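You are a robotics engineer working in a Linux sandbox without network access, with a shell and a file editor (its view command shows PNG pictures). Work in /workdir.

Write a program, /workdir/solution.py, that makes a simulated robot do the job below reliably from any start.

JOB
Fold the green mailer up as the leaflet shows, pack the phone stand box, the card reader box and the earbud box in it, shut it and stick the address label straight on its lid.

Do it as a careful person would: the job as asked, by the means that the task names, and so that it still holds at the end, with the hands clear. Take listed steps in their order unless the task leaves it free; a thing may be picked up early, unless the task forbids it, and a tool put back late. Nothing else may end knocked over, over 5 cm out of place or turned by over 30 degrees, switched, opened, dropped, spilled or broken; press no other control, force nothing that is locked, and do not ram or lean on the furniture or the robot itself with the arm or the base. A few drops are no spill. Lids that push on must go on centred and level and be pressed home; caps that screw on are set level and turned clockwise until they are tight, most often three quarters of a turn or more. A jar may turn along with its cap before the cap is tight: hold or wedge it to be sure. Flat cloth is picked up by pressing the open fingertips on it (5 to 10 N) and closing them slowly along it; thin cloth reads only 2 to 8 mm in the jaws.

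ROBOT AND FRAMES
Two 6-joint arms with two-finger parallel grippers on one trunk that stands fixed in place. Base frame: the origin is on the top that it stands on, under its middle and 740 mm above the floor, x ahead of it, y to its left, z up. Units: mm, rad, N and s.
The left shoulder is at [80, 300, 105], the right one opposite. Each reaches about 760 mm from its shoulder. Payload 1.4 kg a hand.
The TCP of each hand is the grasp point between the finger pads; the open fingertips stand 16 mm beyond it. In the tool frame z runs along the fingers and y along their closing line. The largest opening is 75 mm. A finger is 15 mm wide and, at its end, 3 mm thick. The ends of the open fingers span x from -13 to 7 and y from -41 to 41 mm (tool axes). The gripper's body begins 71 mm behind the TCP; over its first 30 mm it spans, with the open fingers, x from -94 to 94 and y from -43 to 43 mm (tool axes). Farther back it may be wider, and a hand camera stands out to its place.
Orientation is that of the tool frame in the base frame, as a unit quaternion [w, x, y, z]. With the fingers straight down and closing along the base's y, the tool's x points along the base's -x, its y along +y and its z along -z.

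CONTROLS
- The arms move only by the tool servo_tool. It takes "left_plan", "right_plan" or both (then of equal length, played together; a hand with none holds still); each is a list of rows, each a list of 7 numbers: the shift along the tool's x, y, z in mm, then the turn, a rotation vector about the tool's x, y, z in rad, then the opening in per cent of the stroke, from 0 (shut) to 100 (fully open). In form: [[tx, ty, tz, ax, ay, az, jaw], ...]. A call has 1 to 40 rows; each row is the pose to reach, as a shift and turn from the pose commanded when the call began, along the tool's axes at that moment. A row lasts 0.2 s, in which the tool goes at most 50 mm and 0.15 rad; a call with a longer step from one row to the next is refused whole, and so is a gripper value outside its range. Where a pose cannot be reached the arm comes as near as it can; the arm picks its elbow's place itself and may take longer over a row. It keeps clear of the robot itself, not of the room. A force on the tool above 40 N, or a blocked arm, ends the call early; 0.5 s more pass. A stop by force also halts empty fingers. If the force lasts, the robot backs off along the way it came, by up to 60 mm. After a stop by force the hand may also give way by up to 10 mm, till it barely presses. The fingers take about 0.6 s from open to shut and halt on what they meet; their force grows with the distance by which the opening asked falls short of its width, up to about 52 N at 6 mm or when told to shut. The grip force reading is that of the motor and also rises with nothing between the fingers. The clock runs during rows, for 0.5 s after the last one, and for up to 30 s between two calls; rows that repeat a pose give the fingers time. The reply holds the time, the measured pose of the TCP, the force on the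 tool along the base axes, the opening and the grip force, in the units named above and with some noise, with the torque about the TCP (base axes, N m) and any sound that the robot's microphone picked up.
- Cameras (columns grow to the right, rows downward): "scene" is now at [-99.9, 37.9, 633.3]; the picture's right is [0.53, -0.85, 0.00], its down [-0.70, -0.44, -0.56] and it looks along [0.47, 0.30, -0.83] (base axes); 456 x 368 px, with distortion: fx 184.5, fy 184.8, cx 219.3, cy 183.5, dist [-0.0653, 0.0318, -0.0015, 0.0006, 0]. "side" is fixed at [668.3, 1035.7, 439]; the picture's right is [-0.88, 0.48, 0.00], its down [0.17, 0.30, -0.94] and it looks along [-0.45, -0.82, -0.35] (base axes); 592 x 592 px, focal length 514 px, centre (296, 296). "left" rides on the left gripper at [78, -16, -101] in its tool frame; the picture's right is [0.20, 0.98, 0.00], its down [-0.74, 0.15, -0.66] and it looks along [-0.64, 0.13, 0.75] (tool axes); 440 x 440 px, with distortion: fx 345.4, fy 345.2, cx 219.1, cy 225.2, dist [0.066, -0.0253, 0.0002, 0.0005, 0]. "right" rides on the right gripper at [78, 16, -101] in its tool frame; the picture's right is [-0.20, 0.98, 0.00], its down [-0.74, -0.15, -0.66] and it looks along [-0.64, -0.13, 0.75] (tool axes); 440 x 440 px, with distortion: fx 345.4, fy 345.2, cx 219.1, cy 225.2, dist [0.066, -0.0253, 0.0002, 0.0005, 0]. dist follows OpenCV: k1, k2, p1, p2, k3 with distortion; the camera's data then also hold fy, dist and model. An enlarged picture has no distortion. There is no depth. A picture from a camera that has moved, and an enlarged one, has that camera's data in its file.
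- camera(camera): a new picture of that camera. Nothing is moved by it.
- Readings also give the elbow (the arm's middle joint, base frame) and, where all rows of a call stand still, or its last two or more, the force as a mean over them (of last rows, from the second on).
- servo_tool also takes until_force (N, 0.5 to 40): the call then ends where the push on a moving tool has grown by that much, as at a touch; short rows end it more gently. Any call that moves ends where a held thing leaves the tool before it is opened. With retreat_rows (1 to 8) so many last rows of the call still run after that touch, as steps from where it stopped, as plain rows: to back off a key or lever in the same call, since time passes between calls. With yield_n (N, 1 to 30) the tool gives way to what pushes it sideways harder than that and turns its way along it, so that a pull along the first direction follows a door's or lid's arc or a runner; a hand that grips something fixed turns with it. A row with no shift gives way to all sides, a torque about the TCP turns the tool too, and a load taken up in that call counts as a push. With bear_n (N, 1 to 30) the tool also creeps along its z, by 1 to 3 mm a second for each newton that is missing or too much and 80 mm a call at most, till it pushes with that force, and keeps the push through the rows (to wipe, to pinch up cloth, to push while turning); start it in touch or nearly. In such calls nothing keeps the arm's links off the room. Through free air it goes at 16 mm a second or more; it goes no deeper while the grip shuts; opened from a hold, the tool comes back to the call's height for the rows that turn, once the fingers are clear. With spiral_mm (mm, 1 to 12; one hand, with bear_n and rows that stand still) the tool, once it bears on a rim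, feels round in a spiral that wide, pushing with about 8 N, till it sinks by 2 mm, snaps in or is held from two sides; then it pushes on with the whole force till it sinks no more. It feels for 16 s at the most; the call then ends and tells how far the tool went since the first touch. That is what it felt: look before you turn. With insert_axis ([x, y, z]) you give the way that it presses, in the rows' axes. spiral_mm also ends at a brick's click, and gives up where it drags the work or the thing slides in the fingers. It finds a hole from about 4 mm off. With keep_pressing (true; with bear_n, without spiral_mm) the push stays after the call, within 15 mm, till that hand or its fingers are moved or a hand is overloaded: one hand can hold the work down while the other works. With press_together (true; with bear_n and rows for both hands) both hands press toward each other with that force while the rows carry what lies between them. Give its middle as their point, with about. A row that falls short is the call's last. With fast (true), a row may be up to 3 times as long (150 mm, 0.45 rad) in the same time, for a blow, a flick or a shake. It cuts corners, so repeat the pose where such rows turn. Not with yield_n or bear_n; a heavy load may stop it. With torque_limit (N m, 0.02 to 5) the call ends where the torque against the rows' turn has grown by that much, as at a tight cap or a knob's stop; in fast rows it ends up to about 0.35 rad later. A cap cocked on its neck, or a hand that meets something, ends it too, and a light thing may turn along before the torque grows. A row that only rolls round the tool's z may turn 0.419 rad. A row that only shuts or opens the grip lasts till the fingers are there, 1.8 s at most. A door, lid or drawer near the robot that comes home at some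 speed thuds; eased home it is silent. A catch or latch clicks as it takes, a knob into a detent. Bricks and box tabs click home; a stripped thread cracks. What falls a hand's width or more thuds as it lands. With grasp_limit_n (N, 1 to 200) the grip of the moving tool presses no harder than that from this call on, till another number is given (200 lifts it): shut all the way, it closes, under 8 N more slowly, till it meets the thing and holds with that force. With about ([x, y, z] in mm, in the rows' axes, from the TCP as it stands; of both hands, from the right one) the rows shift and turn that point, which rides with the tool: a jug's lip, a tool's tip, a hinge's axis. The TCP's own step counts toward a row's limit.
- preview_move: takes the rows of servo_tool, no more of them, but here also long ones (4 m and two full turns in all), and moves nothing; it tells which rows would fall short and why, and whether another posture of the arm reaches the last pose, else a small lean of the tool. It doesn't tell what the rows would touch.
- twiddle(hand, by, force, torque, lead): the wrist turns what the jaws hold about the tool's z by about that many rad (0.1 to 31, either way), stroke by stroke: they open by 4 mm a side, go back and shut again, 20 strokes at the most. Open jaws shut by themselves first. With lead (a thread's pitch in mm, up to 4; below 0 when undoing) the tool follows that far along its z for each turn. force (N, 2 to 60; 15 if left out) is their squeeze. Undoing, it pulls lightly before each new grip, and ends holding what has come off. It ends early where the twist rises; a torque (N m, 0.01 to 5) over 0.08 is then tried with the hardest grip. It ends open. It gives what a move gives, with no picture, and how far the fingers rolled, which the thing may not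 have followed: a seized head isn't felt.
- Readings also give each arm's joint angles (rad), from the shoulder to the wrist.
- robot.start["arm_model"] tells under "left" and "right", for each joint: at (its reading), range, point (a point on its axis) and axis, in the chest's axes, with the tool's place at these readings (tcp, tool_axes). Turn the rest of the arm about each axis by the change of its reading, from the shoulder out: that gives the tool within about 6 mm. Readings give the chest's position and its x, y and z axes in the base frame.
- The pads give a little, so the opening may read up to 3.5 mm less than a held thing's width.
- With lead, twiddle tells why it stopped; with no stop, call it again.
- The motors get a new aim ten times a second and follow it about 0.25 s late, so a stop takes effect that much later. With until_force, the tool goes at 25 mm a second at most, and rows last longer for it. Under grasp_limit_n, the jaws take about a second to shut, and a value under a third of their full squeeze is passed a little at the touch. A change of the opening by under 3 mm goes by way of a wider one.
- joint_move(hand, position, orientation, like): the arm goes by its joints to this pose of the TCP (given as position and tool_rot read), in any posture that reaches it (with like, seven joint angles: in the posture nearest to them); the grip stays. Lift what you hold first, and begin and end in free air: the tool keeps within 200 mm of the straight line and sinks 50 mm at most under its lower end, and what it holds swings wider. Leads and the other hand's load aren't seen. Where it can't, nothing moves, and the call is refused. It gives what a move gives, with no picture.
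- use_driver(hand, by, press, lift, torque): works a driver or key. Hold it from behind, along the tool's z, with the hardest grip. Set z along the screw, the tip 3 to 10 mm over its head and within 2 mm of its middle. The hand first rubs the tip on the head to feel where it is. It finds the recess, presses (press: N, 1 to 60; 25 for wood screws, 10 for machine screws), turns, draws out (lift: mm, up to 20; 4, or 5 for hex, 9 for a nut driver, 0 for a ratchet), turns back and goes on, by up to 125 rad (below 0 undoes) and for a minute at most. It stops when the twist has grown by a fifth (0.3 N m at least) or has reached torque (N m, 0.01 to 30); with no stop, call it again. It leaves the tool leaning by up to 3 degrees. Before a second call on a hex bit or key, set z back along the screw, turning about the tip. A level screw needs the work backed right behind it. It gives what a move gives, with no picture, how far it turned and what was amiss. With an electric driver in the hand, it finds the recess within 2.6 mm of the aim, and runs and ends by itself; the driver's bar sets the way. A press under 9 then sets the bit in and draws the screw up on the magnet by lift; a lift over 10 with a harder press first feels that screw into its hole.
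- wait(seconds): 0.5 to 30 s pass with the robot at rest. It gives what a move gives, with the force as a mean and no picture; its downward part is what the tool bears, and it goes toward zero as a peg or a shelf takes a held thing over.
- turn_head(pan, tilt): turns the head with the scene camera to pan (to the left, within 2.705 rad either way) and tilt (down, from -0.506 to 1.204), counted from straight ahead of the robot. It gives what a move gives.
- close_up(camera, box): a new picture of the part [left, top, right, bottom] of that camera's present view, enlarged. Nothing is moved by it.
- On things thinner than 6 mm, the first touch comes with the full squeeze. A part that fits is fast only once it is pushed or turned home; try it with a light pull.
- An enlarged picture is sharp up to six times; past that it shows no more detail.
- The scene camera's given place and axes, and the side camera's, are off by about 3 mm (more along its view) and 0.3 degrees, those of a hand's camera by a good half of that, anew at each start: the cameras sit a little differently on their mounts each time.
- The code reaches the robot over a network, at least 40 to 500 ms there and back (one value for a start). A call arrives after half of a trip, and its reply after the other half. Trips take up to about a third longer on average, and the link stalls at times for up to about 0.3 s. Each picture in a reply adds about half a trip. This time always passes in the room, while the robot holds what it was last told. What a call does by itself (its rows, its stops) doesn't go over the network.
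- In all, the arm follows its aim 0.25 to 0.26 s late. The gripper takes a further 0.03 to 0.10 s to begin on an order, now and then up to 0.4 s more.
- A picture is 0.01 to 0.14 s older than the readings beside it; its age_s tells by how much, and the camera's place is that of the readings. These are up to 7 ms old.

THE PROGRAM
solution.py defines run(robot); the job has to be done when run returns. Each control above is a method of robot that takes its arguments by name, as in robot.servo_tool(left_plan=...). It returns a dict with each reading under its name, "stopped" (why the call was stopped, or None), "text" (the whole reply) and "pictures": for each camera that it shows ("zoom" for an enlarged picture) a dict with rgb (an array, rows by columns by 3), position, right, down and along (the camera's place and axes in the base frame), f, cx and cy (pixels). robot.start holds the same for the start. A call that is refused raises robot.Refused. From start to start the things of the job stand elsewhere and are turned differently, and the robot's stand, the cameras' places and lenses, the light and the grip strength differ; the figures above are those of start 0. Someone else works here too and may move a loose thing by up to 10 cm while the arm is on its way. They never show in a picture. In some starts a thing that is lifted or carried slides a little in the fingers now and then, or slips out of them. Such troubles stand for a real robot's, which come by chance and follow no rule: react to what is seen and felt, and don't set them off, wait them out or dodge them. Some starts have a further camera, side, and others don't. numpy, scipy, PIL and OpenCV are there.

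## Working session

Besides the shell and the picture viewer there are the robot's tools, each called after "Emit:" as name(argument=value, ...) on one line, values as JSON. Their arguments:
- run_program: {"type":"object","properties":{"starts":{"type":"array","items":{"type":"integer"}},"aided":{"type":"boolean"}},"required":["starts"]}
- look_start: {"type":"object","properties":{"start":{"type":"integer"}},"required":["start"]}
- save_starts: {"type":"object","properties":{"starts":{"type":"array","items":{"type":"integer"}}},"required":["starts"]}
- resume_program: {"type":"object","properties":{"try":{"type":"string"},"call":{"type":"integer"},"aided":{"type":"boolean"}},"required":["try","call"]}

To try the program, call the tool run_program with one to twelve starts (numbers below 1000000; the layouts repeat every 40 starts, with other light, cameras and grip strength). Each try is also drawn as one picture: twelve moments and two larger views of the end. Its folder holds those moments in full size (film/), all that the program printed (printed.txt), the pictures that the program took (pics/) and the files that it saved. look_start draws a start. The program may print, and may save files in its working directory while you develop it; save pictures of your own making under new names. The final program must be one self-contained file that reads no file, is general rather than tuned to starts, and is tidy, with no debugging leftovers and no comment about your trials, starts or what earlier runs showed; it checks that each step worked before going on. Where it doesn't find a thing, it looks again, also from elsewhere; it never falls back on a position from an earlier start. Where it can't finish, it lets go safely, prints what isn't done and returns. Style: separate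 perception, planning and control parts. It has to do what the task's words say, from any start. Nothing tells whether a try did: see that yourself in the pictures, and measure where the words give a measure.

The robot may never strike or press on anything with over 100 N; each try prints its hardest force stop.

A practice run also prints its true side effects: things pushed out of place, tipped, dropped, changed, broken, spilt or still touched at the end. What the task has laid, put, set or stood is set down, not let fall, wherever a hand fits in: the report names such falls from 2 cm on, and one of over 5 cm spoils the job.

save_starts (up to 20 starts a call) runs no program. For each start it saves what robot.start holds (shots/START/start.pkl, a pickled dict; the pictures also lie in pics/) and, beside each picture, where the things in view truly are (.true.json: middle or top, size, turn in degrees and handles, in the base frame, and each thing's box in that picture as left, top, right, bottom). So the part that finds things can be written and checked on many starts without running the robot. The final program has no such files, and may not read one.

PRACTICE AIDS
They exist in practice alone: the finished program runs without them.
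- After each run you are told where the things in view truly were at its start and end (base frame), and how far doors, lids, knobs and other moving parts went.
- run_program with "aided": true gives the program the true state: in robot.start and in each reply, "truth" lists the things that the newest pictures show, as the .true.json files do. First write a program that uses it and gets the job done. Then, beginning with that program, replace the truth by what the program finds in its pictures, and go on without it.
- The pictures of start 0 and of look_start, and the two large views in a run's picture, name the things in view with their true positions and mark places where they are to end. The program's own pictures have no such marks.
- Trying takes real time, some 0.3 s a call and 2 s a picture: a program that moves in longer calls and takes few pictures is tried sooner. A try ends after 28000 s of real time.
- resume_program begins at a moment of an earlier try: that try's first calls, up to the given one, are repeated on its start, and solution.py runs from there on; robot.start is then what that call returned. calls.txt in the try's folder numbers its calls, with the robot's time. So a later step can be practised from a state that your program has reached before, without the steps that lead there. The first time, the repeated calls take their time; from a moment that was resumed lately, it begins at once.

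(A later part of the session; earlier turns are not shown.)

View /workdir/m.png

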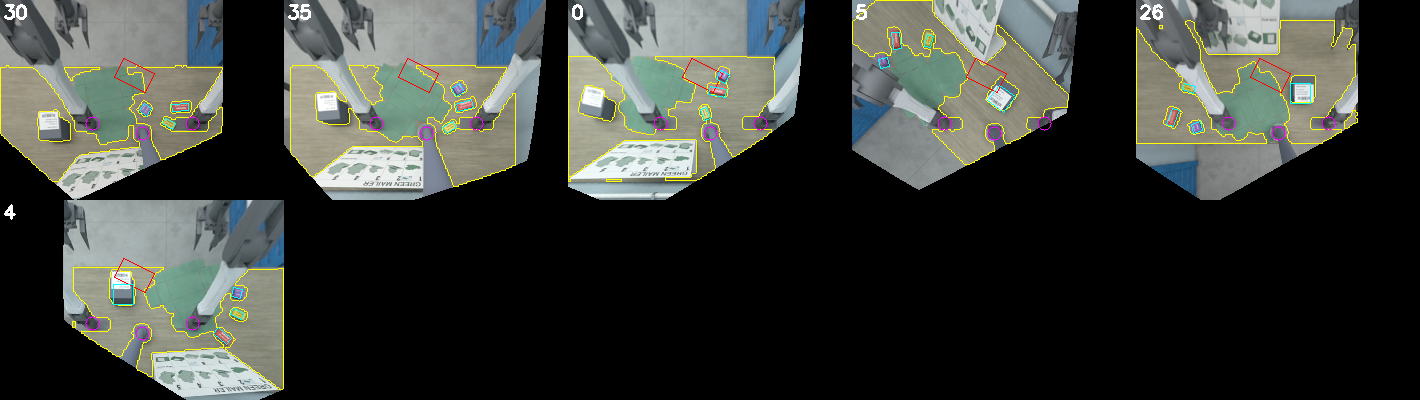

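```bash
cd /workdir; sed -n 1,288p dev/p1_see.py; sed -n '/def bdr/,$p' dev/lib.py
```

```text
# ----------------------------------------------------------------------------
# Perception, part 1: pictures, and fitting shapes to them
# ----------------------------------------------------------------------------

FAN = np.array([np.cos(np.arange(16) * np.pi / 8), np.sin(np.arange(16) * np.pi / 8)], np.float32)
# How far a pixel's shares of red, green and blue lean to a colour: about 0.2 on a thing of it, 0 on wood, grey and white.
COLOURS = {
    "green": lambda r, g, b: np.minimum(g - r, 2.2 * (g - b)),
    "red": lambda r, g, b: 0.8 * (r - np.maximum(g, b) - 0.07),
    "yellow": lambda r, g, b: 1.2 * np.minimum(g - b - 0.13, 4 * (r - g + 0.04)),
    "purple": lambda r, g, b: np.minimum(b - g, 2.5 * (r - g + 0.01)),
}


class View:
    """A picture with its camera."""

    def __init__(self, picture):
        self.rgb = picture["rgb"]
        R = np.column_stack([picture[k] for k in ("right", "down", "along")])
        self.pose = pose(Rotation.from_matrix(R).as_matrix(), picture["position"])
        self.f = np.array([picture["f"], picture.get("fy", picture["f"])])
        self.centre = np.array([picture["cx"], picture["cy"]]) - 0.5
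        self.dist = np.array(picture.get("dist", [0.0] * 5), float)
        self.size = np.array(self.rgb.shape[1::-1])
        self.blocked = np.zeros(self.rgb.shape[:2], np.uint8)
        self.smooth = cv2.GaussianBlur(self.rgb.astype(np.float32), (0, 0), 0.8)
        self.light = self.smooth.sum(2) + 20
        self.shares = self.smooth / self.light[..., None]
        self.known = {}

    def colour(self, name):
        """How far each pixel leans to one of the colours, or to white."""
        if name not in self.known:
            blue = self.smooth[..., 2]
            lean = COLOURS[name](*cv2.split(self.shares)) if name in COLOURS else 0.7 * (blue / np.percentile(blue, 99.7) - 0.68)
            self.known[name] = np.clip(lean, -0.02, 0.3)
        return self.known[name]

    def block(self, points, camera=None, margin=0):
        """Marks what lies behind the convex body with these corners as not to be trusted."""
        uv = self.project(points.reshape(-1, 3), camera)
        if (uv[:, 0] > -1e4).any():
            hull = cv2.convexHull(np.clip(uv[uv[:, 0] > -1e4], -3000, 3000).astype(np.int32))
            cv2.fillConvexPoly(self.blocked, hull, 1)
            cv2.polylines(self.blocked, [hull], True, 1, 1 + 2 * margin)

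    def block_balls(self, balls):
        """The same for rows of centre and radius."""
        ring = np.c_[FAN.T[::2], np.zeros(8)]
        for ball in balls[apply(inv(self.pose), balls[:, :3])[:, 2] > balls[:, 3] + 5]:
            self.block(ball[:3] + 1.1 * ball[3] * ring @ axes(ball[:3] - self.pose[:3, 3], x=self.pose[:3, 0] + 0.01).T)

    def block_hand(self, T, opening, doubt):
        """The same for a gripper whose pose is known to some mm."""
        margin = int(self.f[0] * doubt / np.linalg.norm(T[:3, 3] - self.pose[:3, 3]))
        for side in (1, -1):
            finger = apply(T, finger_points(opening, side))
            for i in range(len(finger) - 1):
                self.block(finger[i:i + 2], margin=margin)
        self.block(apply(T, [(x, y, z) for x in (-90, 10) for y in (-60, 60) for z in (-66, -90)]), margin=margin // 2)

    def project(self, points, camera=None):
        """Pixels of points; far outside the picture for those behind the camera."""
        q = apply(inv(self.pose if camera is None else camera), points)
        depth = np.maximum(q[..., 2], 1.0)
        x, y = q[..., 0] / depth, q[..., 1] / depth
        k1, k2, p1, p2, _ = self.dist
        r = np.minimum(x * x + y * y, 2.5)
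        gain = 1 + k1 * r + k2 * r * r
        uv = np.stack([x * gain + 2 * p1 * x * y + p2 * (r + 2 * x * x),
                       y * gain + p1 * (r + 2 * y * y) + 2 * p2 * x * y], -1) * self.f + self.centre
        return np.where(q[..., 2:] > 1, uv, -1e4)

    def rays(self, uv):
        """The lines of sight of some pixels in the camera's axes, each one unit deep."""
        K = np.array([[self.f[0], 0, self.centre[0]], [0, self.f[1], self.centre[1]], [0, 0, 1]])
        xy = cv2.undistortPoints(np.asarray(uv, float).reshape(-1, 1, 2), K, self.dist)[:, 0]
        return np.c_[xy, np.ones(len(xy))]

    def ground(self, uv, height):
        """Where the lines of sight of some pixels meet a level plane."""
        rays, eye = self.rays(uv) @ self.pose[:3, :3].T, self.pose[:3, 3]
        return eye + rays * ((height - eye[2]) / np.minimum(rays[:, 2], -1e-3))[:, None]

    def shows(self, uv, margin=2):
        return ((uv >= margin) & (uv < self.size - 1 - margin)).all(-1)

    def sample(self, image, uv):
        uv = uv.astype(np.float32)
        return cv2.remap(image, uv[..., 0], uv[..., 1], cv2.INTER_LINEAR, borderMode=cv2.BORDER_REPLICATE)

    def clear(self, uv):
        """Which pixels of a table of them lie in the picture and are not blocked."""
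        return self.shows(uv, 1) & (self.sample(self.blocked, uv) == 0)


def along_outline(cuts, step=5.0):
    """Points along some straight edges, and the edges' directions."""
    points, directions = [], []
    for a, b in cuts:
        count = max(1, int(np.linalg.norm(b - a) / step))
        points += [a + (b - a) * (i + 0.5) / count for i in range(count)]
        directions += [unit(b - a)] * count
    return np.array(points), np.array(directions)


def cut_samples():
    """Points along the blank's cut edges: panel names, flat places, outward normals."""
    names, places, normals = [], [], []
    for name, panel in PANELS.items():
        if panel.cuts:
            points, along = along_outline(panel.cuts)
            normal = along[:, ::-1] * [-1, 1]
            probe = points + 0.5 * normal
            inward = inside(panel.outline, probe) & ~np.any([inside(slot, probe) for slot in SLOTS], 0)
            names += [name] * len(points)
            places += list(points)
            normals += list(np.where(inward[:, None], -normal, normal))
    return np.array(names), np.c_[places, np.zeros(len(names))], np.c_[normals, np.zeros(len(names))]


def place_samples(poses, names, flat):
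    points = np.empty_like(flat)
    for name in set(names):
        mine = names == name
        points[mine] = apply(poses[name], flat[mine])
    return points


class CardShape:
    """How the mailer looks. Its values are x, y, yaw and the creases' angles in degrees."""

    colour = "green"
    creases = [name for name in PANELS if name != "floor"]
    names, places, normals = cut_samples()
    extents = {name: (panel.outline @ FAN).max(0).astype(np.float32) for name, panel in PANELS.items()}

    def poses(self, values):
        return panel_poses(flat_pose(*values[:3]), dict(zip(self.creases, values[3:])))

    def hides(self, poses, eye, points, owners):
        """Which points are hidden from the eye by a panel other than their own."""
        hidden = np.zeros(len(points), bool)
        for name, T in poses.items():
            back = inv(T)
            e, p = apply(back, eye) - EZ * CARD / 2, apply(back, points) - EZ * CARD / 2
            crossing = np.flatnonzero((e[2] * p[:, 2] < 0) & (np.abs(p[:, 2]) > 0.5) & (owners != name))
            if len(crossing):
                t = (e[2] / (e[2] - p[crossing, 2]))[:, None]
                hidden[crossing] |= inside(PANELS[name].outline, (e + t * (p[crossing] - e))[:, :2])
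        return hidden

    def edges(self, poses, eye):
        """The points of edges that an eye sees: their part, their place in it, the way along and the way out."""
        flat, facing = self.places.copy(), np.empty(len(self.places))
        for name, T in poses.items():
            mine = self.names == name
            to_eye = apply(inv(T), eye) - flat[mine] - EZ * CARD / 2
            facing[mine] = to_eye[:, 2] / np.linalg.norm(to_eye, axis=1)
        flat[:, 2] = np.where(facing > 0, CARD, 0.0)
        keep = (np.abs(facing) > 0.12) & ~self.hides(poses, eye, place_samples(poses, self.names, flat), self.names)
        return self.names[keep], flat[keep], np.cross(self.normals[keep], EZ), self.normals[keep]

    def cover(self, poses, camera, rays, cell):
        """What share of each line of sight's cell, so many rad wide, the shape fills."""
        total = np.zeros(len(rays), np.float32)
        for name, T in poses.items():
            M = (inv(T) @ camera).astype(np.float32)
            way = rays @ M[:3, :3].T
            depth = (CARD / 2 - M[2, 3]) / (way[:, 2] + 1e-6)
            out = ((M[:2, 3] + depth[:, None] * way[:, :2]) @ FAN - self.extents[name]).max(1)
            total += np.clip(0.5 - out / (np.abs(depth) * cell), 0, 1) * (depth > 0)
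        return np.minimum(total, 1)


class BoxShape:
    """How a box of one colour looks. Its values are x, y and yaw."""

    def __init__(self, colour, size, foot=0.0):
        self.colour, self.size, self.foot = colour, np.array(size, float), foot
        self.corners = np.array([(x, y, z) for x in (-0.5, 0.5) for y in (-0.5, 0.5) for z in (0, 1)]) * self.size

    def poses(self, values):
        return {"box": flat_pose(*values, self.foot)}

    def edges(self, poses, eye):
        middle, cuts = self.corners.mean(0), []
        seen = apply(inv(poses["box"]), eye) - middle
        for a in self.corners:
            for axis in np.flatnonzero(a < middle):
                faces = [np.sign(a[k] - middle[k]) * seen[k] > self.size[k] / 2 for k in range(3) if k != axis]
                if faces[0] != faces[1]:
                    cuts.append((a, a + np.eye(3)[axis] * self.size))
        points, along = along_outline(cuts, 3.0)
        return np.full(len(points), "box"), points, along, (points - middle) / self.size.max()

    def cover(self, poses, camera, rays, cell):
        corners = apply(inv(camera) @ poses["box"], self.corners)
        hull = cv2.convexHull((corners[:, :2] / np.maximum(corners[:, 2:], 1)).astype(np.float32))[:, 0]
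        normals = (np.roll(hull, -1, 0) - hull)[:, ::-1] * [1, -1]
        normals /= np.linalg.norm(normals, axis=1)[:, None] + 1e-9
        return np.clip(0.5 - (rays[:, :2] @ normals.T - dot(hull, normals)).max(1) / cell, 0, 1).astype(np.float32)


CARD_SHAPE = CardShape()


def match_edges(view, camera, shape, poses, reach):
    """Pairs a shape's visible edges with steps out of its colour up to `reach` mm away in the picture.

    Gives, for each point looked for: its part and place there, whether it was found, the pixel, its normal and mm per pixel."""
    names, flat, along, outward = shape.edges(poses, camera[:3, 3])
    uv = view.project(place_samples(poses, names, flat), camera)
    keep = view.shows(uv, 4) & view.clear(uv[None])[0] if len(uv) else np.zeros(0, bool)
    names, flat, uv = names[keep], flat[keep], uv[keep]
    if not len(names):
        return names, flat, keep[keep], uv, uv, np.zeros(0)
    along, outward = (view.project(place_samples(poses, names, flat + d[keep]), camera) - uv for d in (along, outward))
    normal = along[:, ::-1] * [1, -1] / np.linalg.norm(along, axis=1)[:, None]
    normal *= np.sign(dot(normal, outward))[:, None]
    scale = np.linalg.norm(place_samples(poses, names, flat) - camera[:3, 3], axis=1) / view.f[0]
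    span = np.maximum(reach / scale, 3.0)
    steps = np.arange(-np.ceil(span.max()) - 3, np.ceil(span.max()) + 4)
    line = uv[:, None] + steps[None, :, None] * normal[:, None]
    colour, light = view.sample(view.colour(shape.colour), line), view.sample(view.light, line)
    if shape.colour in COLOURS:
        colour = colour * np.minimum(light / cv2.dilate(light * (colour > 0.06), np.ones((1, 9))).clip(60), 1)
    drop = np.where((colour[:, :-2] > 0.06) & view.clear(line[:, 1:-1]), colour[:, :-2] - colour[:, 2:], 0)
    offsets = steps[1:-1]
    score = drop * np.clip(1.3 - (offsets / span[:, None]) ** 2, 0, 1) * (np.abs(offsets) <= span[:, None])
    rows, best = np.arange(len(names)), np.clip(score.argmax(1), 1, len(offsets) - 2)
    a, b, c = (drop[rows, best + k] for k in (-1, 0, 1))
    offset = offsets[best] + np.clip(0.5 * (c - a) / np.maximum(2 * b - a - c, 1e-6), -1, 1)
    return names, flat, score[rows, best] > 0.03, uv + offset[:, None] * normal, normal, scale


def fit_edges(view, shape, model, z, reaches):
    """Fits numbers z, each of spread 1 about zero, to a shape's edges; model(z) gives the camera and the shape's poses.

    Returns z, its covariance, the parts of the points looked for and which of them were met."""
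    for reach in reaches:
        camera, poses = model(z)
        names, flat, found, uv, normal, scale = match_edges(view, camera, shape, poses, reach)
        if found.sum() < 8:
            return z, np.eye(len(z)), names, found & False

        def misses(z):
            camera, poses = model(z)
            return dot(view.project(place_samples(poses, names, flat), camera) - uv, normal) * scale

        start = misses(z)
        J = np.column_stack([(misses(z + d) - start) / 0.01 for d in np.eye(len(z)) * 0.01])
        step = np.zeros(len(z))
        for width in (reach, reach / 2, reach / 4, reach / 4):
            weight = found / (1 + ((start + J @ step) / width) ** 2) ** 2 / 4
            H = J.T @ (J * weight[:, None]) + np.eye(len(z))
            step = -np.linalg.solve(H, J.T @ (weight * start) + z)
        z = z + step
    return z, np.linalg.inv(H), names, found & (np.abs(start + J @ step) < np.maximum(1.0, scale))


class Patches:
    """A picture boiled down to cells that tell how much of a colour they hold."""

    def __init__(self, view, colour, cells=56):
        self.shape = (cells, cells)
        uv = (np.stack(np.meshgrid(*[np.arange(cells)] * 2), -1) + 0.5) * view.size / cells - 0.5
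        self.rays, self.cell = view.rays(uv).astype(np.float32), view.size[0] / cells / view.f[0]
        self.seen = cv2.resize(np.clip(view.colour(colour) / 0.04 - 0.75, 0, 1), self.shape, interpolation=cv2.INTER_AREA)
        self.clear = cv2.resize(view.blocked.astype(np.float32), self.shape, interpolation=cv2.INTER_AREA) < 0.1

    def misses(self, shape, camera, poses, blur=0.0):
        miss = (shape.cover(poses, camera, self.rays, self.cell).reshape(self.shape) - self.seen) * self.clear
        return (cv2.GaussianBlur(miss, (0, 0), blur) if blur else miss).ravel()


def fit_outline(view, shape, model, z, free):
    """Brings the first few of the numbers z roughly into place, by the patch of colour that the shape makes."""
    patches = Patches(view, shape.colour)
    for blur in (6, 6, 6, 4, 4, 2.5, 2.5, 1.5, 1.5, 1):
        start = patches.misses(shape, *model(z), blur)
        J = np.column_stack([(patches.misses(shape, *model(z + d), blur) - start) / 0.03 for d in np.eye(len(z))[:free] * 0.03])
        step = -np.linalg.solve(4 * J.T @ J + np.eye(free), 4 * J.T @ start + z[:free])
        z = z + np.r_[step / max(1, np.linalg.norm(step)), np.zeros(len(z) - free)]
    return z
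def bdr(T):
    z=T[:3,2]; b=bearing_of(z); d=np.degrees(np.arcsin(-z[2])); R0=tool_axes(b,d,0)[0]; return '(%.0f,%.0f,%.0f)'%(b,d,np.degrees(np.arctan2(T[:3,0]@R0[:,1],T[:3,0]@R0[:,0])))
def culprits(r,hand,s,which,balls=()):
    K=r.kins[hand]; T=r.place@s.poses[which]; q,bey=K.solve(T); ik=(K.slack(T)>0.04)&(np.abs(q[:,4]-np.pi/2)<1.35)
    C=arm_balls(K,q,s.opening); S=r.solids(s.angles); up=np.float32([0,0,3000]); fr={'table/pole':clearance(C,{},(),s.touch),'own':own_clearance(K,C)}
    if len(balls): fr['other']=clearance(C+up,{},[b+[0,0,3000,0] for b in balls])
    for n in S: fr[n]=clearance(C+up,{n:Solid(shift(up)@S[n].pose,S[n].outline,S[n].low,S[n].high)},(),s.touch,s.grip)
    A=np.array(list(fr.values())); o={}
    for i in range(len(T)):
        if not ik[i]: k='reach' if bey[i]>-12 else 'J%d'%(np.minimum(q[i]-K.low-np.eye(6)[4]*.2,K.high-q[i]-np.eye(6)[4]*.2).argmin()+1); v=0
        else: k=list(fr)[A[:,i].argmin()]; v=A[:,i].min()
        if v>0: k='ok'
        n,b=o.get(k,(0,-999)); o[k]=(n+1,max(b,v))
    return ' '.join('%s:%d(%.0f)'%(k,*v) for k,v in o.items())
def stuck(r,hand,st,balls=()):
    i=r.stuck
    if i==0: return 'at 0: '+culprits(r,hand,st[0],np.flatnonzero(np.isfinite(st[0].bias)),balls)
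    w=r.trail[-1][0]; nxt=w
    if not st[i].keep: nxt=np.flatnonzero(np.sqrt(np.maximum(3-st[i-1].poses[w,:3,:3].reshape(-1,9)@st[i].poses[:,:3,:3].reshape(-1,9).T,0)).min(0)<.42)
    return 'at %d/%d (%d left: %s): '%(i,len(st),len(w),''.join(bdr(st[i-1].poses[k]) for k in w[:3]))+culprits(r,hand,st[i],nxt,balls)
def debug():
    old=Room.chain
    def chain(s,hand,stations,balls=(),**k):
        c=old(s,hand,stations,balls,**k)
        print('  ',hand,'holder' if len(balls) else 'actor','ok %.1f %s->%s'%(c,bdr(stations[0].pose),bdr(stations[-1].pose)) if np.isfinite(c) else stuck(s,hand,stations,balls))
        return c
    Room.chain=chain
if os.environ.get('DBG'): debug()
```

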